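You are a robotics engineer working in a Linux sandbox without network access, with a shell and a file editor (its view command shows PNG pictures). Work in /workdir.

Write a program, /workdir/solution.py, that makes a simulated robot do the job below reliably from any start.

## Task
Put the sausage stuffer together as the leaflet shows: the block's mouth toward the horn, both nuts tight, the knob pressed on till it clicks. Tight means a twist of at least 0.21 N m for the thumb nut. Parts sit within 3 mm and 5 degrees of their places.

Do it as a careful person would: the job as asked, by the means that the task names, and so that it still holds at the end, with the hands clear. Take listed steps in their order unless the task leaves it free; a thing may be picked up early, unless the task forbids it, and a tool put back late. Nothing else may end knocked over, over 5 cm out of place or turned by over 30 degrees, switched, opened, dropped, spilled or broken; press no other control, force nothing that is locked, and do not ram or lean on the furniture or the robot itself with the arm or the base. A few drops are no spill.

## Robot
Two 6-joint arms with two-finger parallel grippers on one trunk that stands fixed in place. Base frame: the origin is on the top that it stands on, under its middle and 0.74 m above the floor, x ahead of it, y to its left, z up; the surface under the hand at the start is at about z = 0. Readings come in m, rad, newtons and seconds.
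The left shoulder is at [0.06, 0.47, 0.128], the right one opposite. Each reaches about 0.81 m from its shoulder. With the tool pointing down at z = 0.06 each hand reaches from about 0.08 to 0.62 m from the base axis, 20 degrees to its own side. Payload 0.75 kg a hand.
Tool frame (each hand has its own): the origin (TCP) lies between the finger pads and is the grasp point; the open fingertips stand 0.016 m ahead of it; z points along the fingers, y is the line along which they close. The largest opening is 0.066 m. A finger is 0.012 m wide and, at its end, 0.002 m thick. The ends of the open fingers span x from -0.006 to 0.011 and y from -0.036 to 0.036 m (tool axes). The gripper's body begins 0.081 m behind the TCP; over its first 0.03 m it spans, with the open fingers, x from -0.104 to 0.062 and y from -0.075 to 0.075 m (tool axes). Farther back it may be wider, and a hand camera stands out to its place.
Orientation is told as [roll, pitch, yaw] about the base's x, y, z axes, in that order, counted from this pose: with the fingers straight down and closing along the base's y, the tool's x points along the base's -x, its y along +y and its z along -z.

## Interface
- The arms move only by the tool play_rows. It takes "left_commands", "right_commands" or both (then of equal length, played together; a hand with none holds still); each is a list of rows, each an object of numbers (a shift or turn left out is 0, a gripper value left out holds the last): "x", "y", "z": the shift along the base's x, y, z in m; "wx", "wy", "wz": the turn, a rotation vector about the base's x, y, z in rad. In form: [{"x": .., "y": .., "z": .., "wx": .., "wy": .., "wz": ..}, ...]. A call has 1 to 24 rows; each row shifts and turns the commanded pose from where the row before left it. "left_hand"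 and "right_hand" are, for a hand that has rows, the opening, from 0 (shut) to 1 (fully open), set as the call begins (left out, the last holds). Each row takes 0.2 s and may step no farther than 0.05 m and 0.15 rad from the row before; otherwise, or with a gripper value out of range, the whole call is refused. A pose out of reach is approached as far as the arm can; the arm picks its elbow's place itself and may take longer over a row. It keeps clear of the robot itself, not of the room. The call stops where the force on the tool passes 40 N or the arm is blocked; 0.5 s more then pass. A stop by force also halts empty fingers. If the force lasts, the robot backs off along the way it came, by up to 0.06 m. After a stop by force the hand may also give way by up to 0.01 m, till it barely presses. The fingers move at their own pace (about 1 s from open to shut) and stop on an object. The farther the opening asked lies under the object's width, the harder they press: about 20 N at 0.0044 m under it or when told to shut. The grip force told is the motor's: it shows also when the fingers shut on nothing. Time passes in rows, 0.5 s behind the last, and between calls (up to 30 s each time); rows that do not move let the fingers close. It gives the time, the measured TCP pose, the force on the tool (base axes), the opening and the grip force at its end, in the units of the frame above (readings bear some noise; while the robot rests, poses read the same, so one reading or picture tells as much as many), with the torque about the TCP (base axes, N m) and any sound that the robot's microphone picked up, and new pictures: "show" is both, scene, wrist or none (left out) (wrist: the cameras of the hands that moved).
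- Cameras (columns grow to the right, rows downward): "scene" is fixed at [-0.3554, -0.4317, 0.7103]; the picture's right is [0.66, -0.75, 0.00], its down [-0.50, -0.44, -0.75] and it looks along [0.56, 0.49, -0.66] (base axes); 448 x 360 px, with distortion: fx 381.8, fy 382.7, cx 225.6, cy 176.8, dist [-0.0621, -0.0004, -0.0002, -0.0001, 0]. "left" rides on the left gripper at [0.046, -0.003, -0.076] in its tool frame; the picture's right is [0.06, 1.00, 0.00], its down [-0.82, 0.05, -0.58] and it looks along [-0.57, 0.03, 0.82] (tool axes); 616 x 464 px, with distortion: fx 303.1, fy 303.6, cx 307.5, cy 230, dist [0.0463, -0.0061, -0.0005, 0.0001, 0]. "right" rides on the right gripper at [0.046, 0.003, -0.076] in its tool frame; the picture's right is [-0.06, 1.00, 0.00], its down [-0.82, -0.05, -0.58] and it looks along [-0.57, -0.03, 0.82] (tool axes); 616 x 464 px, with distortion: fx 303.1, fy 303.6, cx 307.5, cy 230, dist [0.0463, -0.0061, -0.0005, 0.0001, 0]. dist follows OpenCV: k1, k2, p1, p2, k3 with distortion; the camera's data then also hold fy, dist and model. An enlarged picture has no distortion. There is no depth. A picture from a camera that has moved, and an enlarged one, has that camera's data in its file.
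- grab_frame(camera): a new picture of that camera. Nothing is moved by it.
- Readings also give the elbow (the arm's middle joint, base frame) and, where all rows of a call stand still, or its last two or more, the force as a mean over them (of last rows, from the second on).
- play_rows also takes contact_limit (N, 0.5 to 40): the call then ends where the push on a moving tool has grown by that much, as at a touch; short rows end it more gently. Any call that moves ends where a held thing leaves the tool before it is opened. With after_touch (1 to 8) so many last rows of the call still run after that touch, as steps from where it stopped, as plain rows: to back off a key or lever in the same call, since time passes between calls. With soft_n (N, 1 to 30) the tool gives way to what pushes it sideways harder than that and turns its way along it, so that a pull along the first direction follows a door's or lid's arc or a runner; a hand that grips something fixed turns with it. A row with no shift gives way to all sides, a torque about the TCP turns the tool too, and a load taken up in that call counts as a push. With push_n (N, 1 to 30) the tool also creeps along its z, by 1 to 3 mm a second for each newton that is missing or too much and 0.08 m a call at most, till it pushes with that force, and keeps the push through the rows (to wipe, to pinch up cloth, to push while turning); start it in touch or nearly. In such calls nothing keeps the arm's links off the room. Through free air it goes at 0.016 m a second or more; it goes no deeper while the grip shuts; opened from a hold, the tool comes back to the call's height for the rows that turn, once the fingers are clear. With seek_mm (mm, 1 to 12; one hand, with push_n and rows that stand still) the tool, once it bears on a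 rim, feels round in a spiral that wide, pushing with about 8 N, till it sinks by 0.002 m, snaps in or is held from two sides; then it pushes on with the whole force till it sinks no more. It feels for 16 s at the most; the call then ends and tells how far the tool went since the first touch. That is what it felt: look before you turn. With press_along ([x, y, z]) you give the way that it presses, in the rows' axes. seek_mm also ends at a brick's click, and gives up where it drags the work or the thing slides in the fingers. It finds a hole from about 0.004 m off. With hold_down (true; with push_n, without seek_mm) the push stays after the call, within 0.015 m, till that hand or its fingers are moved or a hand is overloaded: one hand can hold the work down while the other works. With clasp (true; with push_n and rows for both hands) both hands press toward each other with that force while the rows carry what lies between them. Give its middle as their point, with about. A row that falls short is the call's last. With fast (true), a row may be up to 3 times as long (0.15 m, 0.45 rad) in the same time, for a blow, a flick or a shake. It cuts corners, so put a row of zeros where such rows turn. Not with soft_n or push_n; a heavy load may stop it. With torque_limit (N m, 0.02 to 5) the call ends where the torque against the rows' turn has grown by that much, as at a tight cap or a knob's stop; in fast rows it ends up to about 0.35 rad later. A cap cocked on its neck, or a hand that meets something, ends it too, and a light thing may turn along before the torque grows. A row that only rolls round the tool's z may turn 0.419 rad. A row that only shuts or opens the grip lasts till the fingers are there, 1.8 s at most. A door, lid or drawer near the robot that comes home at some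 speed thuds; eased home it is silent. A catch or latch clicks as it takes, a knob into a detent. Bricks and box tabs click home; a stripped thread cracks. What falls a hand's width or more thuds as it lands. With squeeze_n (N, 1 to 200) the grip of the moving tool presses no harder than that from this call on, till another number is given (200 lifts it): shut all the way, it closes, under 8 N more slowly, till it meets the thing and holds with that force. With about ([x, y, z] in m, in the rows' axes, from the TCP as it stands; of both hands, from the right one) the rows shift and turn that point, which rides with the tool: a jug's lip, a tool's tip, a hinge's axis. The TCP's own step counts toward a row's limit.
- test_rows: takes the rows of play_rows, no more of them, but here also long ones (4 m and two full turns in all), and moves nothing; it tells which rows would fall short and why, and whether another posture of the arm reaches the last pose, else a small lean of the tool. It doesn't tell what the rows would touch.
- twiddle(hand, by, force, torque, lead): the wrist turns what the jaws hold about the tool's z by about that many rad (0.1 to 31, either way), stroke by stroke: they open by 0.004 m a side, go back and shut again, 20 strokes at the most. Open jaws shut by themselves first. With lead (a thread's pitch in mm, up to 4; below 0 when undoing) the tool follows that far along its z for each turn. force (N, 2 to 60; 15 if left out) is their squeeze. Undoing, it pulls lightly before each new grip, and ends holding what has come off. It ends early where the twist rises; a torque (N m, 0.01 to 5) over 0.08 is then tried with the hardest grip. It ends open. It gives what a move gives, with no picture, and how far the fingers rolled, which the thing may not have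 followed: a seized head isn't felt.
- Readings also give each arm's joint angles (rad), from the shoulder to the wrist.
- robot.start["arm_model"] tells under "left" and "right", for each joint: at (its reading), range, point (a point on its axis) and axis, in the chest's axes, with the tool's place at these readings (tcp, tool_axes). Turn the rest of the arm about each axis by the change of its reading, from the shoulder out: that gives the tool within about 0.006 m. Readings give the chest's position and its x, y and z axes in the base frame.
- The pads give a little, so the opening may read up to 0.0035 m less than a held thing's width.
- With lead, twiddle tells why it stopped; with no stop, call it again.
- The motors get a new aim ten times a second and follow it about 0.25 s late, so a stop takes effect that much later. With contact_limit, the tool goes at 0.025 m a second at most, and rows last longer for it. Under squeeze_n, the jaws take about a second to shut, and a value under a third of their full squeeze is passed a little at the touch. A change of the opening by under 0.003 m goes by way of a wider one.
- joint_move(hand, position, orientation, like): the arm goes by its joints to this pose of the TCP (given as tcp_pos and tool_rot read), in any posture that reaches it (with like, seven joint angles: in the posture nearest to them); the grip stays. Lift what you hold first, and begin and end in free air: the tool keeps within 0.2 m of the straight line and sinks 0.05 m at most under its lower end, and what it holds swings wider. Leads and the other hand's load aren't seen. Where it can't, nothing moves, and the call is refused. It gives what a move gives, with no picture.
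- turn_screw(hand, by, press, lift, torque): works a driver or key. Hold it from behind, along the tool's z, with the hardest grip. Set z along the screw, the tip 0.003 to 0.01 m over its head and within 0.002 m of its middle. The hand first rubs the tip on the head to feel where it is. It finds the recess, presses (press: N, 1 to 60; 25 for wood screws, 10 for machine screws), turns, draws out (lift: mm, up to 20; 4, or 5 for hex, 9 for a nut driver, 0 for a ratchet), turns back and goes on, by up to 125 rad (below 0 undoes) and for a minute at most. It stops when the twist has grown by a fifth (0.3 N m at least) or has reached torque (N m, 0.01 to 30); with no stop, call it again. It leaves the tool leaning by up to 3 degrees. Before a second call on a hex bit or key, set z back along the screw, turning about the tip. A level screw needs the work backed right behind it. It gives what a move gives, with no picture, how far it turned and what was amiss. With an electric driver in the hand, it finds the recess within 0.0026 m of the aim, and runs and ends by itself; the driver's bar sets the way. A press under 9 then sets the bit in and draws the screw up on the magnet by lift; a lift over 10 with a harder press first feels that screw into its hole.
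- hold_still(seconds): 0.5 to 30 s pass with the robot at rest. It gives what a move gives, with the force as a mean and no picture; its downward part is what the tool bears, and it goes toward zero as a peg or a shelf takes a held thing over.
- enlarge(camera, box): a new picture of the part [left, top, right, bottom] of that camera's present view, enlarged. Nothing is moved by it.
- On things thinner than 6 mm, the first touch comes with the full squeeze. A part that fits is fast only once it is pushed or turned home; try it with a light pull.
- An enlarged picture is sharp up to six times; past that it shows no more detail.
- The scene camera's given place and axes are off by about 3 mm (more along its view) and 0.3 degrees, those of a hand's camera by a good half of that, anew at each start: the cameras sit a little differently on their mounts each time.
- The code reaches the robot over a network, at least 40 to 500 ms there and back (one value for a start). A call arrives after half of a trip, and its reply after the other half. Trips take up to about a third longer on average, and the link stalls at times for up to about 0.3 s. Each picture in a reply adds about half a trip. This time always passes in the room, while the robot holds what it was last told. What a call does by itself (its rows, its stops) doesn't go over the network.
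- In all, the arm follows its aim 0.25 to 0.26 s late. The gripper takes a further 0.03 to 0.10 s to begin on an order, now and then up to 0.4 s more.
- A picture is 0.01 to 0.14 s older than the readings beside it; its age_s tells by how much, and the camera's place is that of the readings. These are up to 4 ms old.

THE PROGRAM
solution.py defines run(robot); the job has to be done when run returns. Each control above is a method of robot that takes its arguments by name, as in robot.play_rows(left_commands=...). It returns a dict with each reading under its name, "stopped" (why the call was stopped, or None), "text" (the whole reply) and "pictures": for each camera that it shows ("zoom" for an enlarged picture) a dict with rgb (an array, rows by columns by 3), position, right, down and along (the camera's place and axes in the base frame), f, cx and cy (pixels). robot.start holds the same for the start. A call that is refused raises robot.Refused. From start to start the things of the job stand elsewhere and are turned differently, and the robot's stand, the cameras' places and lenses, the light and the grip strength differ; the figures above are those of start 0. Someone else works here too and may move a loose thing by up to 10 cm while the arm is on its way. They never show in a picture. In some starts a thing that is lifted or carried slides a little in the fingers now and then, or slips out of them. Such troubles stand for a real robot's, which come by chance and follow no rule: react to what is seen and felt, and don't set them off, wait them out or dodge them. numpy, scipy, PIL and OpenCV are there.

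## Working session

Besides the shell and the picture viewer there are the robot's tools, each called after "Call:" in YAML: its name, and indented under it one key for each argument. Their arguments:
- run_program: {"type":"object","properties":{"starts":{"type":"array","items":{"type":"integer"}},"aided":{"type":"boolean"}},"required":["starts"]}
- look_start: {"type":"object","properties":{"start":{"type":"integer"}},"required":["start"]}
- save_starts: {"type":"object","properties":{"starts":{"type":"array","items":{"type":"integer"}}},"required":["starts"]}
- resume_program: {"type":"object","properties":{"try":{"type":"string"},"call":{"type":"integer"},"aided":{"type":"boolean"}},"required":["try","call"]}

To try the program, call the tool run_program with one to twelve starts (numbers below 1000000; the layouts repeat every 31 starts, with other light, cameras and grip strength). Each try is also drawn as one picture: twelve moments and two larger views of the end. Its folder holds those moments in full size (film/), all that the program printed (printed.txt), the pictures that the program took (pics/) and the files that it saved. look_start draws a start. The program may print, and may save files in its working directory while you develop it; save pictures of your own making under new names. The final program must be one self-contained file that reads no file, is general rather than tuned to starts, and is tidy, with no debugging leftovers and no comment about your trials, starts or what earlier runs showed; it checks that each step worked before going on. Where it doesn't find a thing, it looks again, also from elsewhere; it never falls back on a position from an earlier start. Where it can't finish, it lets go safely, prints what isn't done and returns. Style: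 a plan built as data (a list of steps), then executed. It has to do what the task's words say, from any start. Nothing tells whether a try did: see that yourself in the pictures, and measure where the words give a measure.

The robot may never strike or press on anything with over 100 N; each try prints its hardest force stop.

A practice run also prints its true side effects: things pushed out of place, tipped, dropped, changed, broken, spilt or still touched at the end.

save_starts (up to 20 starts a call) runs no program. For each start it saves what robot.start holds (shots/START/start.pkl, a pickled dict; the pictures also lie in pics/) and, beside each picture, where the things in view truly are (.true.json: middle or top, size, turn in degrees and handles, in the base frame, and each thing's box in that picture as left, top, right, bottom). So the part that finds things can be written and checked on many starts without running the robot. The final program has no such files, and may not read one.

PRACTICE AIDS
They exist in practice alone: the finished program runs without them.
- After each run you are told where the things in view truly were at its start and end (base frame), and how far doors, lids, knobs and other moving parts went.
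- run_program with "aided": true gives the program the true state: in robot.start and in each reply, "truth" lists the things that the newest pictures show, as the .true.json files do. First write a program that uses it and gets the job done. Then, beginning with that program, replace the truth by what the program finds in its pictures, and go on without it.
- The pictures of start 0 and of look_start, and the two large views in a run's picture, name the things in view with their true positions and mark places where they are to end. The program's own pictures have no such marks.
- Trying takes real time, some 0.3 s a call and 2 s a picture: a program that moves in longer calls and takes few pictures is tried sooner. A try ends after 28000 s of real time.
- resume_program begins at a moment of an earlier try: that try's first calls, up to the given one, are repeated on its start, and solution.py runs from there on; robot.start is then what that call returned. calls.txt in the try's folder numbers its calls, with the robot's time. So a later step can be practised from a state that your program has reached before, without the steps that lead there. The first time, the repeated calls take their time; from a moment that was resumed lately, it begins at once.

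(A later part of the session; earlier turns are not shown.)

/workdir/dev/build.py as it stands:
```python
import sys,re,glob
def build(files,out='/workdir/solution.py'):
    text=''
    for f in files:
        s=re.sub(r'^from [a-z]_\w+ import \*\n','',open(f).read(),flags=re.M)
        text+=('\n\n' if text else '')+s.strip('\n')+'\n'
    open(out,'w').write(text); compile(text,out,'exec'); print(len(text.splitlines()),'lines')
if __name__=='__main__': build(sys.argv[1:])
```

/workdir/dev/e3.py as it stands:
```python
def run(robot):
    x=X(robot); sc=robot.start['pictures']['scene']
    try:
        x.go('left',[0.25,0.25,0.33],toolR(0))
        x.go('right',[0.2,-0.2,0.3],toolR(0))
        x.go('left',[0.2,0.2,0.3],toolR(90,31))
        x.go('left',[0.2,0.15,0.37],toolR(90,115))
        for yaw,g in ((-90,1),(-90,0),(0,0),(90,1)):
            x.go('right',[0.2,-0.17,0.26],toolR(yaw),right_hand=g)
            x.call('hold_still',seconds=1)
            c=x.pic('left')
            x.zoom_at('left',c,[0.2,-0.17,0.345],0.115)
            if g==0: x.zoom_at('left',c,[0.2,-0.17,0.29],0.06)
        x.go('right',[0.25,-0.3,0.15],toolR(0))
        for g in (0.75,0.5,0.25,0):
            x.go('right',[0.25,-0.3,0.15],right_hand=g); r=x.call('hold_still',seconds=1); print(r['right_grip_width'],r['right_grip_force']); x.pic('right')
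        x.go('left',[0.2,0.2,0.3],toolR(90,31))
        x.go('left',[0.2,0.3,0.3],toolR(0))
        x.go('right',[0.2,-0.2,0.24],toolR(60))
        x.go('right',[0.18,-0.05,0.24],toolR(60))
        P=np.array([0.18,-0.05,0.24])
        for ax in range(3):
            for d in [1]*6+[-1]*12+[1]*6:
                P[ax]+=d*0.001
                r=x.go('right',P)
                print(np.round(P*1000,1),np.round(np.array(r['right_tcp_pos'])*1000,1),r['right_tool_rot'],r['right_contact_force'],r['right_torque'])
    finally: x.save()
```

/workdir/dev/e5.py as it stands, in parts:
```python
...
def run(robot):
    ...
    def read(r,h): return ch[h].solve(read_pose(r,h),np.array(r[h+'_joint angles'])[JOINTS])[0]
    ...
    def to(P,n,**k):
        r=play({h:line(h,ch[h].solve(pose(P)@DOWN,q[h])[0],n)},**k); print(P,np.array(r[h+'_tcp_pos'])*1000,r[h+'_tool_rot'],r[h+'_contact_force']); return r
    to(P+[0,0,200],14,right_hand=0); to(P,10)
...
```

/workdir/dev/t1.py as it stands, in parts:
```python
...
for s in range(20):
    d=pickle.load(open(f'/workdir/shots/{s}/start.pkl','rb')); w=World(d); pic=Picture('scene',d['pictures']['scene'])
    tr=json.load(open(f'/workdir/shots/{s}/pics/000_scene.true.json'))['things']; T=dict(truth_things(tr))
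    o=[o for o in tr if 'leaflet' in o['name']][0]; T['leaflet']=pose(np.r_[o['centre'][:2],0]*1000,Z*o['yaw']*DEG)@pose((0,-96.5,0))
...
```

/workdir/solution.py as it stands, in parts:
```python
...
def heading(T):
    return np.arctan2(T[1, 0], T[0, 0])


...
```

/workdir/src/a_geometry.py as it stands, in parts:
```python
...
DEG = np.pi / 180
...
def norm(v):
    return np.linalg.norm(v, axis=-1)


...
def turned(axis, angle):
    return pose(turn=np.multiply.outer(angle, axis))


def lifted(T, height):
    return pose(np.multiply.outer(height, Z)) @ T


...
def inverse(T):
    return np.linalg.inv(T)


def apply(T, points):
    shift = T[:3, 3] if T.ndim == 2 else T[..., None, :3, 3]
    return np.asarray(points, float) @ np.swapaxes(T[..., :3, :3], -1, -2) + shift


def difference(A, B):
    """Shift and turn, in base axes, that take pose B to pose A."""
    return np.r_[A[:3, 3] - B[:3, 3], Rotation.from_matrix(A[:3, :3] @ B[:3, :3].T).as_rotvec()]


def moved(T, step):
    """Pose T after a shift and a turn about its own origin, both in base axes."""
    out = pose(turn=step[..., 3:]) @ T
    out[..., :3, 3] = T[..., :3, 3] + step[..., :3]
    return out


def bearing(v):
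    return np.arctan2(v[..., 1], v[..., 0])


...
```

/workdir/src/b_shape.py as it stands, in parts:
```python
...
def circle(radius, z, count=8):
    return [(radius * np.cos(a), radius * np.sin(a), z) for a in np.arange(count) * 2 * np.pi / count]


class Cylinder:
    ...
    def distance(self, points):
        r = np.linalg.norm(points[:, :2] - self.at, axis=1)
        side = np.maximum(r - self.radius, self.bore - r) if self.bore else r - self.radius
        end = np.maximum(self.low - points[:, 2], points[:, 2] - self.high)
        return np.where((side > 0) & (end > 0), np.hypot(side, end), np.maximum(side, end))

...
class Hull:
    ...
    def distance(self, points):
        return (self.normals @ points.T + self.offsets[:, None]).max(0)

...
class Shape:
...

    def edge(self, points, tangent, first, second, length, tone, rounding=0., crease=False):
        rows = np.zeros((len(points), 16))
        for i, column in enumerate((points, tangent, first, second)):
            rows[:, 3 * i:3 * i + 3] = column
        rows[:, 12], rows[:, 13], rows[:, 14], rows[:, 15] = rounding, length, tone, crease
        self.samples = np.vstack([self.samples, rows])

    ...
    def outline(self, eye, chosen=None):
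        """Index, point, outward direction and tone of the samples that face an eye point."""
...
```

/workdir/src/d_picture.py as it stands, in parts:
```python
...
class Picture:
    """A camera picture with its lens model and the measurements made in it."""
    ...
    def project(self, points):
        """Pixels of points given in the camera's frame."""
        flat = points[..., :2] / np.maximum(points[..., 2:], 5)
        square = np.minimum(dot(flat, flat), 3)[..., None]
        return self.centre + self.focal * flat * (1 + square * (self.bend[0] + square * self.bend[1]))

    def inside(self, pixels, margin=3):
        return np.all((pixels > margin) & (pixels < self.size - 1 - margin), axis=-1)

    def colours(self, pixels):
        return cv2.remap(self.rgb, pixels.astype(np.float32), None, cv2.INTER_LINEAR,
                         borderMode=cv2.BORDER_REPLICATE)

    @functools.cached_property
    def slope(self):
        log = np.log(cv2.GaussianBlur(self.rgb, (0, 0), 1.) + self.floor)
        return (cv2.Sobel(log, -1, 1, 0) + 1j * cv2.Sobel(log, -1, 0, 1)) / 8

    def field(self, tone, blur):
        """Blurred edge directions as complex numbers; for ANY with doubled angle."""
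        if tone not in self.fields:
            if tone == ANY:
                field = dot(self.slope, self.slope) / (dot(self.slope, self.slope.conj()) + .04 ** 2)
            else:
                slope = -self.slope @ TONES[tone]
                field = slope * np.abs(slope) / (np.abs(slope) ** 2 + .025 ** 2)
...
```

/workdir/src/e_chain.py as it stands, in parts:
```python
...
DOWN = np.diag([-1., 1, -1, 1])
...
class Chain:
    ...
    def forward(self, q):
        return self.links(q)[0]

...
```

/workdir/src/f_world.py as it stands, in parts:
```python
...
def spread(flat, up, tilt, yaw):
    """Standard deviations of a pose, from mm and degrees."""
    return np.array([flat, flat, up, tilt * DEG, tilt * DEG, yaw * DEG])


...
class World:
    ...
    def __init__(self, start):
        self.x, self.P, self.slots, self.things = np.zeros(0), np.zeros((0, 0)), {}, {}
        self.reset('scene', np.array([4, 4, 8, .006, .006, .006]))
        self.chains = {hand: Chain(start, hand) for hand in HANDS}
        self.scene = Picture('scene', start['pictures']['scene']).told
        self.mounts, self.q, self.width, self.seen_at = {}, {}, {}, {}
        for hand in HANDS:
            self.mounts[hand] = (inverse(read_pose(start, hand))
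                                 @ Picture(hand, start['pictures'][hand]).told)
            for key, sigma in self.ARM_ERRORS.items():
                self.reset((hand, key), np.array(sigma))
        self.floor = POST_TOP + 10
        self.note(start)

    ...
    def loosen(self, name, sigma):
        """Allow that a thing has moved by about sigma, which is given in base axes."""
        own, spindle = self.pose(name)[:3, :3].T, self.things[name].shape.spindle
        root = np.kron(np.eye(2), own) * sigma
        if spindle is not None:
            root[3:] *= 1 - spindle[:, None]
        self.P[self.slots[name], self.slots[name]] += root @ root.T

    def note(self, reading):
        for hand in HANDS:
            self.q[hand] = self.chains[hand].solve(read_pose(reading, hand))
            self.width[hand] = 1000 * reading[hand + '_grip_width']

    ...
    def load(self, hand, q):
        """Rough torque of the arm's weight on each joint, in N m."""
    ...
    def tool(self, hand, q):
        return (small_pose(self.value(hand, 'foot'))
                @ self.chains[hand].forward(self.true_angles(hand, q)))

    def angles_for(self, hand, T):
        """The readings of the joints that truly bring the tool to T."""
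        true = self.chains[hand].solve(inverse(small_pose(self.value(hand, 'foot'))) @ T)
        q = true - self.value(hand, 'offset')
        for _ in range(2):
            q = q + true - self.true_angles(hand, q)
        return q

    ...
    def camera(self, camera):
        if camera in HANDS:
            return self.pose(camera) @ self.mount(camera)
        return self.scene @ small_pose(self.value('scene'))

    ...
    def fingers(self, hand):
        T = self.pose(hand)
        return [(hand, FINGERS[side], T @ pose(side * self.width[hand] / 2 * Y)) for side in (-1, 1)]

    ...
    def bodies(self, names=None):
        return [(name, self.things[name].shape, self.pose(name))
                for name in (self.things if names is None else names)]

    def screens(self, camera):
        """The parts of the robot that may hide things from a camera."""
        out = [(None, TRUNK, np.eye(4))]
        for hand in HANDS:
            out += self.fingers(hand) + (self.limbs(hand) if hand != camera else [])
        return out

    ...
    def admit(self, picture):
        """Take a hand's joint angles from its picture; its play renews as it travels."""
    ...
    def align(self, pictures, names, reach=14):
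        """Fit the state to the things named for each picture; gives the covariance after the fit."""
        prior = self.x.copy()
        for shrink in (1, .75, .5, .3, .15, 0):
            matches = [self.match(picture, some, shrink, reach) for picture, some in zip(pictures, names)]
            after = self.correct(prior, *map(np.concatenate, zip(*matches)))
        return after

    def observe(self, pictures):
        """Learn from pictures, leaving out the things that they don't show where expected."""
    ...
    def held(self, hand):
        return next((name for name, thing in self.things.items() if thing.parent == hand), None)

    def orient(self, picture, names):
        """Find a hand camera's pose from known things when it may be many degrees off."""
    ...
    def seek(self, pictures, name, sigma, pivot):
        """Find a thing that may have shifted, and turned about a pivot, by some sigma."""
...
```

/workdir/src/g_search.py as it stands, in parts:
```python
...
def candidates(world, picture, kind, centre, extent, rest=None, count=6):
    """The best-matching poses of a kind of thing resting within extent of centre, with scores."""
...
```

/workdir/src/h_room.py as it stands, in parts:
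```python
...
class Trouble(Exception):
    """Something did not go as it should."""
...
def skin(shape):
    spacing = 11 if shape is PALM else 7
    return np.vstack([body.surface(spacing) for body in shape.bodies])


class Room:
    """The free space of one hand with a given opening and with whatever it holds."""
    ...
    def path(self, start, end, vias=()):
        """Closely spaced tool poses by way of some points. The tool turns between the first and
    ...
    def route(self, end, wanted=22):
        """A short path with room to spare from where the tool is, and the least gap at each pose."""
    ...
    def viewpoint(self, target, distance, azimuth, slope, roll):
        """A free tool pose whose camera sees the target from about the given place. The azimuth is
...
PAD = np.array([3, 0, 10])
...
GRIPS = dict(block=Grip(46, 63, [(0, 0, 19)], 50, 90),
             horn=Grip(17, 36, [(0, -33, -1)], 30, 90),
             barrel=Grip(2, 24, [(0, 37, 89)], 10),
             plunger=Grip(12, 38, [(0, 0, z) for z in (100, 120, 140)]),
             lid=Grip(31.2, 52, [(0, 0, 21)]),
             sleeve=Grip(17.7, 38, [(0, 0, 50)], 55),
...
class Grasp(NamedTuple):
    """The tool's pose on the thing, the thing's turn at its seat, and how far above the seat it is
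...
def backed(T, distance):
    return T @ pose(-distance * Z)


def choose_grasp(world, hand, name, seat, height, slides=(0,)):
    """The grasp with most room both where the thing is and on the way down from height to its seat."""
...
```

```bash
cd /workdir; cat > src/i_arm.py <<'E'
from h_room import *
# ---------------------------------------------------------------------------------------------
# Moving an arm whose joints are soft and stick
# ---------------------------------------------------------------------------------------------

FULLY_OPEN = 66.


class Arm:
    # How far a joint's aim has to lead before friction lets it move.
    SLACK = np.array([2.5, 7, 5.5, 1, 3, 1.5]) / 1000

    def __init__(self, robot, world, hand):
        self.robot, self.world, self.hand, self.chain = robot, world, hand, world.chains[hand]
        self.aim, self.reply = self.q.copy(), robot.start

    @property
    def q(self):
        return self.world.q[self.hand]

    @property
    def pose(self):
        return self.world.pose(self.hand)

    @property
    def width(self):
        return self.world.width[self.hand]

    def call(self, control, **arguments):
        self.reply = getattr(self.robot, control)(**arguments)
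        self.world.note(self.reply)

    def play(self, aims, learn=0., opening=None, **options):
        """Send joint aims as rows; tells whether all were played. In free air the lag of each joint
        tells where its aim truly lies, and learn is the weight that this gets."""
        poses = self.chain.forward(np.vstack([self.aim, *aims]))
        steps = [difference(b, a) / [1000, 1000, 1000, 1, 1, 1] for a, b in zip(poses, poses[1:])]
        options[self.hand + '_commands'] = [dict(zip(('x', 'y', 'z', 'wx', 'wy', 'wz'), step.tolist()))
                                            for step in steps]
        if opening is not None:
            options[self.hand + '_hand'] = min(1., opening / FULLY_OPEN)
        before = self.q
        self.call('play_rows', **options)
        if self.reply['stopped']:
            self.aim = self.q.copy()
            return False
        travel = self.q - before if len(aims) < 6 else aims[-1] - aims[-6]
        lag = aims[-1] - self.q
        due = np.where(np.abs(travel) > .002, np.sign(travel) * self.SLACK, np.clip(lag, -self.SLACK, self.SLACK))
        self.aim = aims[-1] + learn * (due - lag)
        return True

    def grip(self, opening, **options):
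        self.play([self.aim], opening=opening, **options)

    def relax(self):
        """Stop pushing on whatever the hand touches."""
        self.play([self.q])

    def follow(self, poses, strides, opening=None):
        """Go along closely spaced poses, by at most the stride there, in mm, for each row."""
        q = self.world.angles_for(self.hand, poses)
        steps = np.array([difference(b, a) for a, b in zip(poses, poses[1:])])
        rows = np.r_[0, np.cumsum(np.max([norm(steps[:, :3]) / strides, norm(steps[:, 3:]) / .135,
                                          np.abs(np.diff(q, axis=0)).max(1) / .17], axis=0) + 1e-6)]
        marks = np.linspace(0, max(rows[-1] - .35, .7 * rows[-1]), int(rows[-1] + .65) + 1)[1:]
        aims = np.transpose([np.interp(np.r_[marks, rows[-1]], rows, joint) for joint in q.T])
        lead = self.SLACK * np.clip((q[-1] - q[max(-3, -len(q))]) / .003, -1, 1)
        fade = np.linspace(1, 0, len(aims) + 1)[1:, None]
        aims = list(aims + fade * (self.aim - q[0]) + (1 - fade) * lead)
        aims = self.within_reach(aims + aims[-1:])
        for begin in range(0, len(aims), 24):
            if not self.play(aims[begin:begin + 24], .8 * (begin + 24 >= len(aims)), opening):
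                raise Trouble(f'the {self.hand} hand was stopped: {self.reply["stopped"]}')

    def within_reach(self, aims):
        """The aims, with more put between wherever a step is too long for one row."""
        out = []
        for start, end in zip([self.aim] + aims, aims):
            step = difference(*self.chain.forward(np.array([end, start])))
            out += list(np.linspace(start, end, int(max(norm(step[:3]) / 48, norm(step[3:]) / .148)) + 2)[1:])
        return out

    def travel(self, T, opening=None):
        """Go to a tool pose by a route that keeps clear of everything."""
        poses, gaps = Room(self.world, self.hand, max(self.width, opening or 0)).route(T)
        self.follow(poses, np.clip(1.6 * np.minimum(gaps[1:], gaps[:-1]), 9, 36), opening)

    def slide(self, T, stride=14, opening=None):
        """Go straight to a tool pose nearby."""
        shares = np.linspace(0, 1, 8)[:, None]
        self.follow(moved(self.pose, shares * difference(T, self.pose)), stride, opening)

    def nudge(self, T, learn=0., rows=1):
        """One small step that allows for the friction of each joint."""
        goal = self.world.angles_for(self.hand, T)
        aim = goal + self.SLACK * np.clip((goal - self.q) / .0015, -1, 1)
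        return self.play(self.within_reach(list(np.linspace(self.aim, aim, rows + 1)[1:])), learn)

    def settle(self, T, point=PAD, tolerance=.6, tries=5):
        """Nudge until a point, given in tool axes, is where it would be at the tool pose T."""
        for attempt in range(tries):
            error = apply(T, point) - apply(self.pose, point)
            if (norm(error * [1, 1, .35]) < tolerance * (1 + .15 * attempt)
                    and norm(difference(T, self.pose)[3:]) < .012):
                break
            self.nudge(T, learn=.5)
E
cat > src/j_cell.py <<'E'
from i_arm import *
# ---------------------------------------------------------------------------------------------
# Looking about
# ---------------------------------------------------------------------------------------------

BOARD = 10.


class Cell:
    """The robot, its arms and cameras, and what it knows of the table."""

    def __init__(self, robot):
        self.robot, self.world = robot, World(robot.start)
        self.arms = {hand: Arm(robot, self.world, hand) for hand in HANDS}
        self.lenses = {camera: Picture(camera, data) for camera, data in robot.start['pictures'].items()}

    def shoot(self, camera, point=None, half=65):
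        """A new picture; with a point, enlarged to show about half mm above and below it."""
        if point is None:
            data = self.robot.grab_frame(camera=camera)['pictures'][camera]
        else:
            lens, local = self.lenses[camera], apply(inverse(self.world.camera(camera)), point)
            size = lens.size * np.clip(2 * half * lens.focal[1] / max(local[2], 1) / lens.size[1], 1 / 6, .9)
            corner = np.clip(lens.project(local) - size / 2, 0, lens.size - size)
            box = np.r_[corner, corner + size].astype(int).tolist()
            data = self.robot.enlarge(camera=camera, box=box)['pictures']['zoom']
        picture = Picture(camera, data)
        self.world.admit(picture)
        return picture

    def outward(self, hand, point):
        return bearing(point - self.world.chains[hand].shoulder)

    def view(self, hand, target, distance, azimuth, slope, roll):
        """Aim a hand's camera; the angles are in degrees, with azimuth 0 away from its shoulder."""
        side = self.world.chains[hand].side
        T = Room(self.world, hand, FULLY_OPEN).viewpoint(
            target, distance, self.outward(hand, target) + side * azimuth * DEG, slope * DEG, side * roll * DEG)
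        self.arms[hand].travel(T, FULLY_OPEN)

    def middle(self, name):
        return apply(self.world.pose(name), self.world.things[name].shape.samples[:, :3].mean(0))

    def locate_base(self):
        """Find the base, and the leaflet as an obstacle, with the scene camera."""
        world, picture = self.world, self.lenses['scene']
        for attempt in range(3):
            found = {kind: candidates(world, picture, kind, 260 * X, 260) for kind in ('base', 'leaflet')}
            if all(poses and poses[0][0] > .45 for poses in found.values()):
                for kind, poses in found.items():
                    world.put(kind, poses[0][1], spread(10, .3, .1, 2))
                return
            for arm in self.arms.values():
                arm.travel(pose(arm.chain.shoulder * [1, .8, 0] + (300 - 100 * attempt, 0, 300)) @ DOWN)
            picture = self.shoot('scene')
        raise Trouble('the base is not to be seen')

    def calibrate(self, hand):
        """Learn an arm's errors by looking at the base with the wrist turned in several ways."""
        world, good = self.world, 0
        for azimuth, slope, roll in ((0, 25, -100), (0, 20, 0), (0, 25, 100), (30, 35, 50), (-30, 35, -50)):
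            self.view(hand, apply(world.pose('base'), 40 * Z), 320, azimuth, slope, roll)
            picture = self.shoot(hand)
            before = world.x.copy(), world.P.copy()
            world.orient(picture, ['base'])
            world.observe([picture])
            if picture.fits.get('base', Fit()).share > .55:
                good += 1
            else:
                world.x, world.P = before
            if good == 3:
                return
        raise Trouble(f'the {hand} hand does not see the base')

    def identify(self, picture, name, T):
        """Check a guess in a close picture, and decide which way round the thing lies."""
        world, kind = self.world, name.split()[0]
        middle = pose(SHAPES[kind].middle * (kind == 'horn'))
        turns = dict(block=4, horn=2).get(kind, 1)
        results = []
        for turn in np.arange(turns) * 2 * np.pi / turns:
            world.put(name, T @ middle @ turned(Z, turn) @ inverse(middle), spread(2.5, .7, .5, 3))
            before = world.x.copy()
            world.align([picture], [[name]])
            share, size = picture.fits.pop(name, Fit())
            results.append(((2 * share - 1) * size, share, size, world.x))
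            world.x = before
        order = np.argsort([-result[0] for result in results])
        evidence, share, size, _ = results[order[0]]
        if share < .55 or size < 30 or (turns > 1 and evidence - results[order[1]][0] < .06 * size):
            del world.things[name]
            return False
        turn = order[0] * 2 * np.pi / turns
        world.put(name, T @ middle @ turned(Z, turn) @ inverse(middle), spread(2.5, .7, .5, 3))
        world.observe([picture])
        return True

    def spot(self, picture, name, centre):
        """Look for a thing in a picture, away from the known things; tells whether it is there."""
        world, kind = self.world, name.split()[0]
        for score, T in candidates(world, picture, kind, centre, 200):
            points = apply(T, skin(SHAPES[kind]))
            overlap = max(np.mean(shape.distance(apply(inverse(U), points)) < 0) for _, shape, U in world.bodies())
            if score > .35 and overlap < .03:
                middle = apply(T, SHAPES[kind].middle)
                close = self.shoot(picture.camera, middle, norm(points - middle).max() + 15)
                if self.identify(close, name, T):
                    return True
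        return False

    def find(self, hand, names, centre):
        """Look down on a part of the table, from ever more sides, until the things are found."""
        world = self.world
        for azimuth, slope, roll in ((170, 25, -100), (90, 5, -130), (0, 20, -100), (-90, 30, 0),
                                     (90, 30, 0), (-170, 35, 100)):
            self.view(hand, np.r_[centre[:2], 30], 300, azimuth, slope, roll)
            picture = self.shoot(hand)
            world.observe([picture])
            names = [name for name in names if not self.spot(picture, name, centre)]
            if not names:
                return
        raise Trouble('not to be seen: ' + ', '.join(names))

    def survey(self, steps):
        world = self.world
        self.locate_base()
        for hand in HANDS:
            self.calibrate(hand)
            names = list(dict.fromkeys(step.name for step in steps if step.hand == hand and step.action == 'fit'))
            self.find(hand, names, (world.pose('base')[:3, 3] + world.chains[hand].shoulder) / 2)
        world.observe([self.shoot('scene', apply(world.pose('base'), 90 * Z), 140)])
        world.floor = BOARD
E
python3 - <<'E'
p='/workdir/src/b_shape.py'; s=open(p).read()
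s=s.replace('''    def edge(self, points''','''    @functools.cached_property
    def middle(self):
        return (self.samples[:, :3].min(0) + self.samples[:, :3].max(0)) / 2

    def edge(self, points''')
open(p,'w').write(s)
p='/workdir/src/j_cell.py'; s=open(p).read()
s=s.replace("self.world.things[name].shape.samples[:, :3].mean(0))","self.world.things[name].shape.middle)")
open(p,'w').write(s)
E
cat > src/k_job.py <<'E'
from j_cell import *
# ---------------------------------------------------------------------------------------------
# The plan
# ---------------------------------------------------------------------------------------------


class Mark(NamedTuple):
    """A place for a part's frame, as a point in the frame of another thing."""
    on: str
    point: tuple


class Step(NamedTuple):
    """A part goes down to its seat through gates: places where it must be true to enter."""
    action: str
    name: str
    hand: str
    seat: Mark
    gates: tuple = ()
    slides: tuple = (0,)


ROD = Mark('plunger', (0, 0, ROD_TOP))
BAR_HEIGHT = 169.5


def on_post(hand, z):
    return Mark('base', (POST if hand == 'right' else -POST, 0, z))


PLAN = [
    Step('fit', 'block', 'left', Mark('base', (0, 0, 16)), (Mark('base', (0, 0, 42)), Mark('base', (0, 0, 23)))),
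    Step('fit', 'horn', 'right', Mark('base', (0, -24, 34)), (Mark('base', (0, -25, 63)), Mark('base', (0, -24, 51)))),
    Step('fit', 'barrel', 'left', Mark('block', (0, 0, 33.7)), (Mark('block', (0, 0, 42)),)),
    Step('fit', 'plunger', 'left', Mark('barrel', (0, 0, 8)), (Mark('barrel', (0, 0, 100)),)),
    Step('fit', 'lid', 'left', Mark('barrel', (0, 0, 94)), (ROD, Mark('barrel', (0, 0, 100)))),
    Step('fit', 'sleeve 1', 'right', on_post('right', 109), (on_post('right', POST_TOP),), (0, 10, 20, 30, 40)),
    Step('fit', 'sleeve 2', 'right', on_post('left', 109), (on_post('left', POST_TOP),), (0, 10, 20, 30, 40)),
    Step('fit', 'bar', 'right', Mark('base', (0, 0, BAR_HEIGHT)), (ROD, Mark('base', (0, 0, POST_TOP)))),
    Step('fit', 'bush', 'right', Mark('bar', (0, 0, 1)), (ROD, Mark('bar', (0, 0, 12)))),
    Step('fit', 'nut 1', 'right', on_post('right', BAR_HEIGHT + 12), (on_post('right', POST_TOP),)),
    Step('fit', 'nut 2', 'right', on_post('left', BAR_HEIGHT + 12), (on_post('left', POST_TOP),)),
    Step('fit', 'knob', 'right', Mark('plunger', (0, 0, ROD_TOP - 15)), (ROD,)),
]

# ---------------------------------------------------------------------------------------------
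# Doing it
# ---------------------------------------------------------------------------------------------


class Job(Cell):
    HOVER = 12

    def __init__(self, robot):
        super().__init__(robot)
        self.watching, self.grasp = None, None

    def place(self, mark, spin=0.):
        """The pose of a part at a mark: upright, and turned by spin from the base's heading."""
        T = self.world.pose('base') @ turned(Z, spin)
        T[:3, 3] = apply(self.world.pose(mark.on), mark.point)
        return T

    def watch(self, hand):
        """Park a hand so that it sees the stuffer from another side than the scene camera does."""
        if self.watching != hand:
            target = apply(self.world.pose('base'), 150 * Z)
            scene = bearing(target - self.world.scene[:3, 3]) - self.outward(hand, target)
            side = self.world.chains[hand].side
            azimuth = min((-35, 35), key=lambda angle: abs(np.cos(side * angle * DEG - scene)))
            self.view(hand, target, 290, azimuth, 60, 0)
            self.watching = hand

    def confirm(self, hand, name, doubt):
        """Take a fresh look at a thing that may have shifted; tells whether it is still about there."""
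        picture = self.shoot(hand)
        self.world.loosen(name, spread(doubt, .1, .1, doubt))
        self.world.observe([picture])
        return picture.fits.get(name, Fit()).share > .5

    def take(self, step):
        world, arm, name = self.world, self.arms[step.hand], step.name
        grip = GRIPS[world.things[name].kind]
        seat = self.place(step.seat)
        height = self.place(step.gates[0])[2, 3] + self.HOVER - seat[2, 3]
        self.grasp = grasp = choose_grasp(world, step.hand, name, seat, height, step.slides)
        arm.travel(backed(world.pose(name) @ grasp.tool, 40), grip.opening)
        if not self.confirm(step.hand, name, 1.5):
            raise Trouble(f'the {name} is no longer where it was')
        arm.slide(world.pose(name) @ grasp.tool)
        if not self.confirm(step.hand, name, .5):
            raise Trouble(f'the {name} is no longer where it was')
        arm.settle(world.pose(name) @ grasp.tool, tolerance=.8, tries=3)
        T = world.pose(name)
        arm.grip(0)
        if not grip.width - 4.5 < arm.width < grip.width + 3:
            raise Trouble(f'the fingers missed the {name}')
        world.put(name, T, spread(.8, .5, 1, 1), step.hand)
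        arm.slide(lifted(arm.pose, 24), 8)

    def inspect(self, hand, name, point, sigma, wide=False):
        """Measure a part, and what is around a point, with all three cameras."""
        world = self.world
        pictures = [self.shoot(hand), self.shoot(OTHER[hand], point), self.shoot('scene', point)]
        for other, thing in world.things.items():
            if other == 'base' or thing.parent == 'base':
                world.loosen(other, spread(.3, .02, .02, .1))
        if wide:
            world.seek(pictures, name, sigma, world.pose(hand)[:3, 3] if world.held(hand) else self.middle(name))
        else:
            world.loosen(name, sigma)
        world.observe(pictures)
        fits = np.array([picture.fits.get(name, Fit()) for picture in pictures])
        return np.average(fits[:, 0], weights=np.minimum(fits[:, 1], 60) + 1e-6)

    def holding_at(self, hand, T):
        """The tool pose that brings what the hand holds to pose T."""
        return T @ inverse(self.world.pose(self.world.held(hand))) @ self.world.pose(hand)

    def hover(self, hand, T, tolerance=.6):
        arm = self.arms[hand]
        origin = apply(inverse(arm.pose), self.world.pose(self.world.held(hand))[:3, 3])
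        arm.settle(self.holding_at(hand, T), origin, tolerance)

    def lower(self, hand, T, press=0., stride=9):
        """Lower the held part in short steps; gives how far above pose T it came to rest."""
        def above():
            return self.world.pose(name)[2, 3] - T[2, 3]

        name = self.world.held(hand)
        while (height := above()) > 1.2 - press:
            self.arms[hand].nudge(self.holding_at(hand, lifted(T, max(height - stride, -press))), rows=2)
            if above() > height - .8:
                break
        return above()

    def enter(self, step, gate):
        """Pass a gate. Where the part lands on the rim, try the likeliest place not yet tried."""
        world, hand, name = self.world, step.hand, step.name
        offsets = np.array(list(itertools.product(np.arange(-5, 5.1, .5), np.arange(-5, 5.1, .5), [0])))
        belief = np.exp(-.5 * (norm(offsets) / 1.2) ** 2) + .03 * np.exp(-.5 * (norm(offsets) / 3.5) ** 2)
        for attempt in range(9):
            if attempt % 3 == 2:
                self.hover(hand, lifted(self.place(gate, self.grasp.spin), 6), 2)
                self.inspect(hand, name, self.place(gate)[:3, 3], spread(1, 1, 2, 1), wide=True)
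            T = self.place(gate, self.grasp.spin)
            trial = pose(offsets[belief.argmax()]) @ T
            self.hover(hand, lifted(trial, 3))
            if self.lower(hand, lifted(trial, -5)) < 2:
                return
            missed = (world.pose(name)[:3, 3] - T[:3, 3]) * [1, 1, 0]
            belief *= 1 - .8 * np.exp(-(norm(offsets - missed) / 1.5) ** 4)
        raise Trouble(f'the {name} does not go in')

    def fit(self, step):
        world, hand, name, arm = self.world, step.hand, step.name, self.arms[step.hand]
        grip = GRIPS[world.things[name].kind]
        self.watch(OTHER[hand])
        self.take(step)
        picture = self.shoot(hand)
        world.seek([picture], name, spread(1.5, 1.5, 3, 2), arm.pose[:3, 3])
        world.observe([picture])
        spin = self.grasp.spin
        arm.travel(self.holding_at(hand, lifted(self.place(step.gates[0], spin), self.HOVER)))
        if self.inspect(hand, name, self.place(step.gates[0])[:3, 3] + 15 * Z, spread(2, 3, 3, 2), wide=True) < .4:
            raise Trouble(f'the {name} is not seen in the fingers')
        for gate in step.gates:
            if gate != step.gates[0]:
                self.lower(hand, lifted(self.place(gate, spin), 4))
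            self.enter(step, gate)
        seat = lifted(self.place(step.seat, spin), self.grasp.slide)
        left = self.lower(hand, seat, 0 if self.grasp.slide else 3)
        if left > 2.5:
            raise Trouble(f'the {name} sticks {left:.0f} mm above its seat')
        arm.relax()
        world.put(name, lifted(world.pose(name), -self.grasp.slide), spread(.5, .5, .5, .5), 'base')
        arm.grip(grip.width + 12)
        arm.slide(backed(arm.pose, 35))
        share = self.inspect(hand, name, self.middle(name), spread(1, 1, 1, 1), wide=True)
        error = difference(world.pose(name), self.place(step.seat, spin))
        if share < .4 or norm(error[:3]) > 3:
            raise Trouble(f'the {name} is not in its place')
E
cat > dev/harness.py <<'E'
import pickle, base64, zlib, time, traceback, copy
np.set_printoptions(linewidth=200, suppress=True, formatter={'float': lambda v: '%.1f' % v})
D6 = np.array([1, 1, 1, 1 / DEG, 1 / DEG, 1 / DEG])
class Spy:
    def __init__(s, robot): s.r, s.start, s.Refused, s.n, s.t, s.truth = robot, robot.start, robot.Refused, 0, 0, None
    def __getattr__(s, name):
        def f(**k):
            s.n += 1; r = getattr(s.r, name)(**k); s.t = r.get('time', s.t); s.truth = r.get('truth') or s.truth
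            if 'time' in r:
                odd = [l for l in r['text'].split('\n') if not l.startswith(('time', 'left_', 'right_', 'chest', 'stops so', 'left joints allow', 'right joints allow'))]
                if odd or r['stopped']: print('      !', s.n, name, odd, r['stopped'] if str(r['stopped']) not in str(odd) else '')
            return r
        return f
def overlay(w, pic, gamma=.75):
    im = (255 * (pic.rgb[:, :, ::-1] / 255) ** gamma).astype(np.uint8).copy(); h = pic.camera
    seen = w.outline(pic, w.bodies() + w.fingers('left') + w.fingers('right'), w.screens(h) + w.bodies())
    for u in seen.pixel: cv2.circle(im, tuple(np.round(u * 16).astype(int)), 12, (0, 255, 0), -1, cv2.LINE_AA, 4)
    return im
def wrap_method(cls, name, after=None, before=None):
    if not hasattr(cls, name): return
    old = getattr(cls, name)
    def new(self, *a, **k):
        m = before(self, *a, **k) if before else None
        r = old(self, *a, **k)
        if after: after(self, r, m, *a, **k)
        return r
    setattr(cls, name, new)
def pack(p):
    d = {k: v for k, v in vars(p).items() if k not in ('rgb', 'fields', 'slope', 'fits')}; d['png'] = cv2.imencode('.png', p.rgb.astype(np.uint8))[1]; return d
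def instrument(spy):
    def pre(w, pics, *a, **k):
        pickle.dump((w, [pack(p) for p in pics], a, k, spy.truth), open('look%04d%s.pkl' % (spy.n, 's' if a else ''), 'wb'))
        return {n: w.pose(n) for n in list(w.things) + list(HANDS)}
    def post(w, r, m, pics, *a, **k):
        names = [n for n in w.things if any(n in p.fits for p in pics)]
        main = [n for n in names if w.things[n].parent or n == 'base' or any(p.fits.get(n, Fit(1)).share < .5 and p.fits[n].size > 15 for p in pics) or norm(difference(w.pose(n), m[n])[:3]) > .6]
        print('    look', spy.n, ''.join(p.camera[0] for p in pics), ' '.join('%s %s%s' % (n, ','.join('%d/%d' % (100 * p.fits[n].share, p.fits[n].size) if n in p.fits else '-' for p in pics), difference(w.pose(n), m[n]) * D6 if norm(difference(w.pose(n), m[n]) * D6) > .7 else '') for n in main))
        for p in pics: cv2.imwrite('ov%04d%s.jpg' % (spy.n, p.camera[0]), overlay(w, p))
    wrap_method(World, 'observe', post, pre)
    wrap_method(World, 'seek', lambda w, r, m, pics, name, *a: print('    seek', name, round(r, 2), difference(w.pose(name), m[name]) * D6), pre)
    wrap_method(Cell, 'identify', lambda c, r, m, p, name, T: r or print('    identify failed', name, T[:3, 3]), lambda c, p, name, T: pre(c.world, [p], name, T))
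    wrap_method(Room, 'route', lambda s, r, m, *a: print('    route', s.hand, len(r[0]), 'gap', r[1].min().round(1), 'to', r[0][-1][:3, 3], 'cpu %.1f' % (time.process_time() - m)), lambda *a: time.process_time())
    wrap_method(Arm, 'nudge', lambda s, r, m, T, learn=0, **k: print('      nudge' if learn else '      push ', spy.n, 'z %.1f' % s.pose[2, 3], 'err', difference(s.pose, T)[:3], 'F', np.array(s.reply[s.hand + '_contact_force']), 'w %.1f' % s.width))
    wrap_method(Arm, 'follow', lambda s, r, m, P, *a: print('      follow', spy.n, 'err', difference(s.pose, P[-1]) * D6, 'w %.1f' % s.width))
    wrap_method(Arm, 'grip', lambda s, r, m, o, **k: print('      grip', spy.n, o, s.width, s.reply[s.hand + '_grip_force']))
    wrap_method(Job, 'lower', lambda s, r, m, *a, **k: print('    lowered, left %.1f' % r))
    wrap_method(Job, 'take', lambda s, r, m, step, *a, **k: print('    grasp tilt %.0f' % (np.arcsin(s.grasp.tool[2, 0]) / DEG), s.grasp.tool[:3, 3], 'slide', s.grasp.slide))
def checkpoint(job, spy, i):
    state = {k: v for k, v in vars(job).items() if k not in ('robot', 'arms', 'lenses')}
    lenses = {c: {k: v for k, v in vars(p).items() if k not in ('rgb', 'fields', 'slope')} for c, p in job.lenses.items()}
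    world = dict(vars(state.pop('world')))
    world['things'] = {n: {k: v for k, v in vars(t).items() if k != 'shape'} for n, t in world['things'].items()}
    world['chains'] = {h: vars(c) for h, c in world['chains'].items()}
    state['grasp'] = state['grasp'] and tuple(state['grasp'])
    pickle.dump((i, spy.n, state, world, lenses, {h: a.aim for h, a in job.arms.items()}), open('cp%02d.pkl' % i, 'wb'))
    print('CHECKPOINT', i, 'call', spy.n, 't', spy.t, 'cpu %.0f' % time.process_time())
def blank(cls, d):
    o = cls.__new__(cls); o.__dict__.update(d); return o
def thaw(world):
    w = blank(World, world); w.chains = {h: blank(Chain, c) for h, c in w.chains.items()}
    w.things = {n: blank(Thing, dict(t, shape=SHAPES[t['kind']])) for n, t in w.things.items()}; return w
def freeze(w):
    d = dict(vars(w)); d['things'] = {n: {k: v for k, v in vars(t).items() if k != 'shape'} for n, t in w.things.items()}
    d['chains'] = {h: vars(c) for h, c in w.chains.items()}; return d
World.__reduce__ = lambda w: (dict, (freeze(w),))
def restore(spy, blob):
    i, n, state, world, lenses, aims = pickle.loads(zlib.decompress(base64.b85decode(blob)))
    job = blank(Job, state); job.robot = spy; job.world = thaw(world); spy.n = n
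    job.grasp = job.grasp and Grasp(*job.grasp)
    job.lenses = {c: blank(Picture, d) for c, d in lenses.items()}
    job.arms = {h: Arm(spy, job.world, h) for h in HANDS}
    for h in HANDS: job.arms[h].aim = aims[h]
    return job, i
def run(robot):
    spy = Spy(robot); instrument(spy); job = None
    try:
        if RESUME: job, first = restore(spy, RESUME)
        else:
            job, first = Job(spy), 0; job.survey(PLAN)
        for i, step in list(enumerate(PLAN))[first:LAST]:
            checkpoint(job, spy, i); print('STEP', i, step.action, step.name)
            job.perform(step) if hasattr(job, 'perform') else getattr(job, step.action)(step)
            print('  placed', step.name, (inverse(job.world.pose('base')) @ job.world.pose(step.name))[:3, 3])
        checkpoint(job, spy, min(LAST, len(PLAN)))
        if LAST > len(PLAN) and hasattr(job, 'finish'): job.finish()
        if 'extra' in globals(): extra(job)
    except Exception as e:
        print('FAILED', spy.n, repr(e)); isinstance(e, Trouble) or print(traceback.format_exc()[-900:])
    print('END t', spy.t, 'cpu %.0f' % time.process_time()); print(' ' * 2500)
E
cat > dev/mk.py <<'E'
"""mk.py LAST [run cp] [extra.py]"""
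import sys,glob,base64,zlib,pickle
sys.path.insert(0,'/workdir/dev')
from build import build
a=sys.argv[1:]; ex=[x for x in a if x.endswith('.py')]; a=[x for x in a if x not in ex]
blob=None
if len(a)>1:
    raw=open(glob.glob(f'/workdir/runs/{a[1]}*')[0]+'/cp%02d.pkl'%int(a[2]),'rb').read(); blob=base64.b85encode(zlib.compress(raw)); print('resume at call',pickle.loads(raw)[1])
open('/tmp/cfg.py','w').write(f'LAST={a[0]}\nRESUME={blob!r}\n')
build(sorted(glob.glob('/workdir/src/*.py'))+['/tmp/cfg.py','/workdir/dev/harness.py']+ex)
E
python3 dev/mk.py 1
```

```text
1809 lines
```

```bash
cd /workdir; export OMP_NUM_THREADS=1 OPENBLAS_NUM_THREADS=1; wc -l src/*; cat > dev/truth.py <<'E'
from a_geometry import *
NAMES={'stuffer base':'base','outlet block':'block','stuffing horn':'horn','stuffer barrel':'barrel','plunger':'plunger','barrel lid':'lid','spacer sleeve':'sleeve','cross bar':'bar','guide bush':'bush','thumb nut':'nut','palm knob':'knob','sausage stuffer leaflet':'leaflet'}
def truth_things(tr):
    out={}
    for o in tr:
        k=NAMES.get(o['name'])
        if not k: continue
        c=np.array(o['centre'])*1000; c[2]=o['foot_top_z'][0]*1000
        T=pose(c,Z*o['yaw']*DEG)
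        if k=='base': T=T@pose((0,18.5,0))
        if k=='horn': T=T@pose((0,42.5,13))
        if k=='leaflet': T=T@pose((0,-96.5,0))
        if k in('nut','sleeve'): k+=' 2' if k+' 1' in out else ' 1'
        out[k]=T
    return out
E
cat > dev/dry.py <<'E'
import sys; sys.path[:0]=['/workdir/src','/workdir/dev']
from k_job import *
from truth import truth_things
import pickle,json,time
np.set_printoptions(linewidth=200,suppress=True,precision=1)
class Fake:
    def __init__(s,start): s.start=start; s.rows=0
def play(self,aims,learn=0,opening=None,**k):
    self.robot.rows+=len(aims); self.aim=self.world.q[self.hand]=aims[-1]
    if opening is not None: self.world.width[self.hand]=opening
    return True
Arm.play=play; Arm.SLACK=np.zeros(6)
old=Room.route; gaps=[]
def route(s,*a): r=old(s,*a); gaps.append('%d/%.0f'%(len(r[0]),r[1].min())); return r
Room.route=route
V='-v' in sys.argv
for s in map(int,[a for a in sys.argv[1:] if a!='-v']):
    d=pickle.load(open(f'/workdir/shots/{s}/start.pkl','rb')); job=Job(Fake(d)); w=job.world
    T=truth_things(json.load(open(f'/workdir/shots/{s}/pics/000_scene.true.json'))['things'])
    print('START',s,T['base'][:3,3],round(bearing(T['base'][:3,0])/DEG),len(T))
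    if len(T)<14: continue
    for k in('base','leaflet'): w.put(k,T[k],np.zeros(6))
    t=time.time()
    try:
        for h in HANDS:
            for v in ((0, 25, -100), (0, 20, 0), (0, 25, 100)): job.view(h,apply(T['base'],40*Z),320,*v); V and print(h,w.q[h],w.pose(h)[:3,3])
            for v in ((170, 25, -100), (90, 5, -130), (0, 20, -100)): job.view(h,np.r_[(T['base'][:2,3]+w.chains[h].shoulder[:2])/2,30],300,*v); V and print(h,w.q[h],w.pose(h)[:3,3])
    except Trouble as e: print('  TROUBLE',e)
    V and print(gaps,job.robot.rows,time.time()-t)
    for k in T: w.put(k,T[k],np.zeros(6))
    w.floor=10; line=''
    for step in PLAN:
        if step.action!='fit': continue
        gaps.clear(); t=time.time(); job.robot.rows=0; arm=job.arms[step.hand]; name=step.name; grip=GRIPS[name.split()[0]]
        try:
            job.watch(OTHER[step.hand]); seat=job.place(step.seat); height=job.place(step.gates[0])[2,3]+12-seat[2,3]
            g=choose_grasp(w,step.hand,name,seat,height,step.slides); tg=time.time()-t
            arm.travel(backed(w.pose(name)@g.tool,40),grip.opening); arm.slide(w.pose(name)@g.tool); q0=arm.q
            c0=Room(w,step.hand).gaps(arm.pose[None],30).min()
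            arm.grip(grip.width); w.put(name,w.pose(name),np.zeros(6),step.hand); arm.slide(lifted(arm.pose,24))
            arm.travel(job.holding_at(step.hand,lifted(job.place(step.gates[0],g.spin),12))); q1=arm.q
            arm.slide(job.holding_at(step.hand,lifted(job.place(step.seat,g.spin),g.slide)))
            w.put(name,job.place(step.seat,g.spin),np.zeros(6),'base'); arm.grip(grip.width+12)
            c1=Room(w,step.hand,ignore=[name]).gaps(arm.pose[None],30).min(); arm.slide(backed(arm.pose,35))
            tilt=round(np.arcsin(g.tool[2,0])/DEG)
            if V: print('%-9s'%name,'tilt',tilt,'slide',g.slide,'gap %.1f %.1f'%(c0,c1),q0[3:],q1[2:],gaps,job.robot.rows,'cpu %.1f %.1f'%(tg,time.time()-t))
            line+=f'{name[:3]} {tilt}/{g.slide}/{c1:.0f} '
        except Trouble as e:
            print('  TROUBLE',name,e); w.put(name,job.place(step.seat),np.zeros(6),'base')
    V or print('   ',line)
E
python3 dev/dry.py -v 0
```

```text
   85 src/a_geometry.py
  198 src/b_shape.py
  188 src/c_parts.py
   88 src/d_picture.py
   65 src/e_chain.py
  352 src/f_world.py
  116 src/g_search.py
  193 src/h_room.py
  107 src/i_arm.py
  132 src/j_cell.py
  182 src/k_job.py
 1706 total
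START 0 [213.   30.5   0. ] -104 14
left [ 1.5 -0.3  1.8 -0.5  1.2 -1.3] [156.8 128.1 273.2]
left [ 1.2  0.1  1.3  0.   1.7 -0. ] [195.   87.9 266.2]
left [ 0.9 -0.3  1.8  0.5  1.2  1.3] [194.5 145.  271.6]
left [0.9 0.  1.5 0.3 2.  1.4] [188.3 200.4 258. ]
left [ 0.8 -0.6  2.   0.4  1.6  2. ] [161.6 277.3 266.2]
left [ 1.9 -0.8  2.2 -0.4  1.7 -0.7] [ 92.9 314.8 256. ]
right [ 1.5 -0.1  1.6 -0.4  1.2 -1.4] [160.3 -68.4 274.2]
right [ 1.3  0.4  0.9  0.   1.8 -0. ] [198.3 -27.7 266.9]
right [ 1.  -0.1  1.7  0.4  1.2  1.4] [198.7 -85.8 271.6]
right [1.  0.1 1.4 0.3 2.  1.4] [ 186.4 -168.8  258.8]
right [ 0.9 -0.5  1.9  0.4  1.6  2. ] [ 161.8 -246.5  266.8]
right [ 1.9 -0.8  2.2 -0.5  1.6 -1.1] [  91.9 -292.1  254.1]
['43/-2', '21/22', '21/22', '14/22', '14/22', '42/21', '40/22', '22/22', '22/22', '16/22', '14/22', '47/20'] 207 1.7862167358398438
block     tilt 45 slide 0 gap 9.3 8.1 [-0.   1.6 -0. ] [ 1.8 -1.   1.  -1.3] ['33/22', '30/11', '45/10'] 66 cpu 0.4 2.3
horn      tilt 0 slide 0 gap 9.1 8.8 [-0.   0.8 -0.2] [ 1.1 -0.   1.4  1.6] ['53/11', '38/22', '46/8'] 79 cpu 0.5 1.2
barrel    tilt 0 slide 0 gap 10.1 26.4 [-0.   1.2 -0.1] [ 1.2 -0.   1.5  0. ] ['65/19', '35/22', '71/14'] 77 cpu 0.9 4.2
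plunger   tilt -5 slide 0 gap 13.0 30.0 [-0.   1.2  0. ] [ 0.8  0.   1.9 -0.1] ['32/13', '34/12'] 48 cpu 1.9 3.9
lid       tilt 0 slide 0 gap 5.5 11.8 [0.  0.9 0.1] [ 0.7  0.   1.9 -0.1] ['42/17', '48/17'] 53 cpu 0.9 1.1
sleeve 1  tilt 0 slide 0 gap 10.1 10.8 [ 0.   1.1 -0.1] [ 0.8 -0.   1.9 -0.1] ['30/18', '27/22', '31/14'] 56 cpu 1.7 1.8
sleeve 2  tilt 50 slide 10 gap 10.2 10.3 [-0.3  1.8 -0.3] [ 0.8 -0.8  1.5 -1.9] ['35/9', '66/14'] 57 cpu 0.7 2.8
bar       tilt -10 slide 0 gap 8.2 7.4 [ 0.1  0.7 -0.6] [ 0.6  0.   1.8 -0.1] ['50/6', '50/14'] 63 cpu 0.1 0.8
bush      tilt -15 slide 0 gap 9.2 4.1 [-0.1  0.6  0.2] [ 0.8  0.   1.6 -0.1] ['47/15', '49/14'] 53 cpu 0.5 0.7
nut 1     tilt 0 slide 0 gap 7.0 7.1 [-0.   0.9  0.3] [ 1.  -0.   1.7 -0.1] ['33/13', '32/13'] 41 cpu 0.6 0.8
nut 2     tilt 20 slide 0 gap 5.7 5.8 [-0.   1.2 -0.1] [0.6 0.1 1.5 2.8] ['34/14', '74/13'] 58 cpu 0.4 1.2
knob      tilt -15 slide 0 gap 9.4 23.4 [-0.   0.7  0. ] [ 0.7  0.   1.7 -0.1] ['64/12', '50/14'] 57 cpu 0.4 0.6
```

```bash
cd /workdir; export OMP_NUM_THREADS=1 OPENBLAS_NUM_THREADS=1; (python3 dev/dry.py 1 2 3 4 5 6 7 8 9 > /tmp/a.txt 2>&1 &  python3 dev/dry.py 10 11 12 13 14 15 16 17 18 19 > /tmp/b.txt 2>&1; wait); cat /tmp/a.txt /tmp/b.txt; python3 dev/mk.py 3
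```

```text
START 1 [202.4  22.3   0. ] -70 14
    blo -25/0/2 hor 0/0/9 bar 0/0/30 plu -5/0/30 lid 0/0/12 sle 0/0/11 sle -30/10/11 bar -10/0/7 bus -15/0/4 nut 0/0/7 nut 15/0/6 kno -15/0/23 
START 2 [157.4  -0.4   0. ] -85 14
    blo -25/0/2 hor 0/0/9 bar 0/0/30 plu -5/0/30 lid -5/0/12 sle 0/0/11 sle 15/0/11 bar 0/0/7 bus -5/0/4 nut 0/0/7 nut -10/0/6 kno -5/0/24 
START 3 [217.1  30.2   0. ] -102 14
    blo 45/0/8 hor 0/0/9 bar 0/0/26 plu -5/0/30 lid 0/0/12 sle 0/0/11 sle 50/10/10 bar -10/0/7 bus -15/0/4 nut 0/0/7 nut -25/0/6 kno -15/0/23 
START 4 [189.5   1.6   0. ] -88 14
    blo -25/0/2 hor 0/0/9 bar 0/0/25 plu -10/0/30 lid -5/0/12 sle 0/0/11 sle 20/0/10 bar -5/0/7 bus -5/0/4 nut 0/0/7 nut -15/0/6 kno -10/0/24 
START 5 [183.5  32.4   0. ] -92 14
    blo -25/0/2 hor 0/0/9 bar 0/0/30 plu 0/0/30 lid 0/0/12 sle 0/0/11 sle -40/10/9 bar -10/0/7 bus -15/0/4 nut 0/0/7 nut -20/0/6 kno -15/0/23 
START 6 [214.3  45.9   0. ] -81 14
  TROUBLE sleeve 2 the right hand has no free way
    blo -25/0/2 hor 0/0/9 bar 0/0/25 plu 0/0/30 lid 0/0/12 sle -5/0/11 bar -15/0/7 bus -20/0/4 nut 0/0/7 nut -25/0/6 kno -20/0/23 
START 7 [170.5  43.    0. ] -93 14
    blo -25/0/2 hor 0/0/9 bar 0/0/30 plu 0/0/30 lid 0/0/12 sle 0/0/11 sle 50/10/10 bar -15/0/7 bus -15/0/4 nut 0/0/7 nut -25/0/6 kno -15/0/23 
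START 8 [180.4  14.7   0. ] -97 14
    blo -25/0/2 hor 0/0/9 bar 0/0/30 plu -5/0/30 lid 0/0/12 sle 0/0/11 sle -20/20/11 bar -5/0/7 bus -10/0/4 nut 0/0/7 nut -15/0/6 kno -10/0/24 
START 9 [191.2  18.1   0. ] -112 14
    blo 45/0/8 hor 0/0/9 bar 0/0/14 plu -5/0/27 lid 0/0/12 sle 0/0/11 sle 35/10/8 bar -10/0/7 bus -10/0/4 nut 0/0/7 nut -20/0/6 kno -10/0/24 
START 10 [208.6   9.7   0. ] -72 14
    blo -25/0/2 hor 0/0/9 bar 0/0/30 plu -10/0/30 lid -5/0/12 sle 0/0/11 sle 20/0/10 bar -10/0/7 bus -10/0/4 nut 0/0/7 nut -15/0/6 kno -10/0/24 
START 11 [221.4   9.3   0. ] -83 14
    blo -25/0/2 hor 0/0/9 bar 0/0/25 plu -10/0/30 lid -5/0/12 sle 0/0/11 sle 20/0/10 bar -10/0/7 bus -10/0/4 nut 0/0/7 nut -15/0/6 kno -10/0/24 
START 12 [177.4  33.3   0. ] -70 14
    blo -25/0/2 hor 0/0/9 bar 0/0/30 plu 0/0/30 lid 0/0/12 sle 0/0/11 sle 30/10/11 bar -10/0/7 bus -15/0/4 nut 0/0/7 nut -20/0/6 kno -15/0/23 
START 13 [213.3  -2.9   0. ] -99 14
    blo -25/0/2 hor 0/0/9 bar 0/0/24 plu -10/0/28 lid 5/0/12 sle 0/0/11 sle -20/20/11 bar -5/0/7 bus -5/0/4 nut 0/0/7 nut -15/0/6 kno -10/0/24 
START 14 [204.3  11.4   0. ] -98 14
    blo -25/0/2 hor 0/0/9 bar 0/0/24 plu -10/0/28 lid -5/0/12 sle 0/0/11 sle -25/20/8 bar -5/0/7 bus -10/0/4 nut 0/0/7 nut -20/0/6 kno -10/0/24 
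START 15 [194.    7.1   0. ] -126 14
    blo 45/0/8 hor 0/0/9 bar 0/0/16 plu -10/0/23 lid -5/0/12 sle 0/0/11 sle 20/0/10 bar -5/0/7 bus -10/0/4 nut 0/0/7 nut -15/0/6 kno -10/0/24 
START 16 [198.4  44.4   0. ] -95 14
    blo -25/0/2 hor 0/0/9 bar 0/0/24 plu 0/0/30 lid 0/0/12 sle 0/0/11 sle 50/10/10 bar -15/0/7 bus -15/0/4 nut 0/0/7 nut -25/0/6 kno -20/0/23 
START 17 [202.5  30.7   0. ] -91 14
    blo -25/0/2 hor 0/0/9 bar 0/0/30 plu -5/0/30 lid 0/0/12 sle 0/0/11 sle 25/10/8 bar -10/0/7 bus -15/0/4 nut 0/0/7 nut -20/0/6 kno -15/0/23 
START 18 [210.6  21.7   0. ] -72 14
    blo -25/0/2 hor 0/0/9 bar 0/0/30 plu -5/0/30 lid 0/0/12 sle 0/0/11 sle 30/10/11 bar -10/0/7 bus -15/0/4 nut 0/0/7 nut -20/0/6 kno -15/0/23 
START 19 [224.7  32.6   0. ] -107 14
  TROUBLE sleeve 2 the right hand has no free way
    blo 45/0/8 hor 0/0/9 bar 0/0/14 plu -5/0/27 lid 0/0/12 sle 0/0/11 bar -15/0/7 bus -15/0/4 nut 0/0/7 nut -25/0/6 kno -15/0/23 
1809 lines
```

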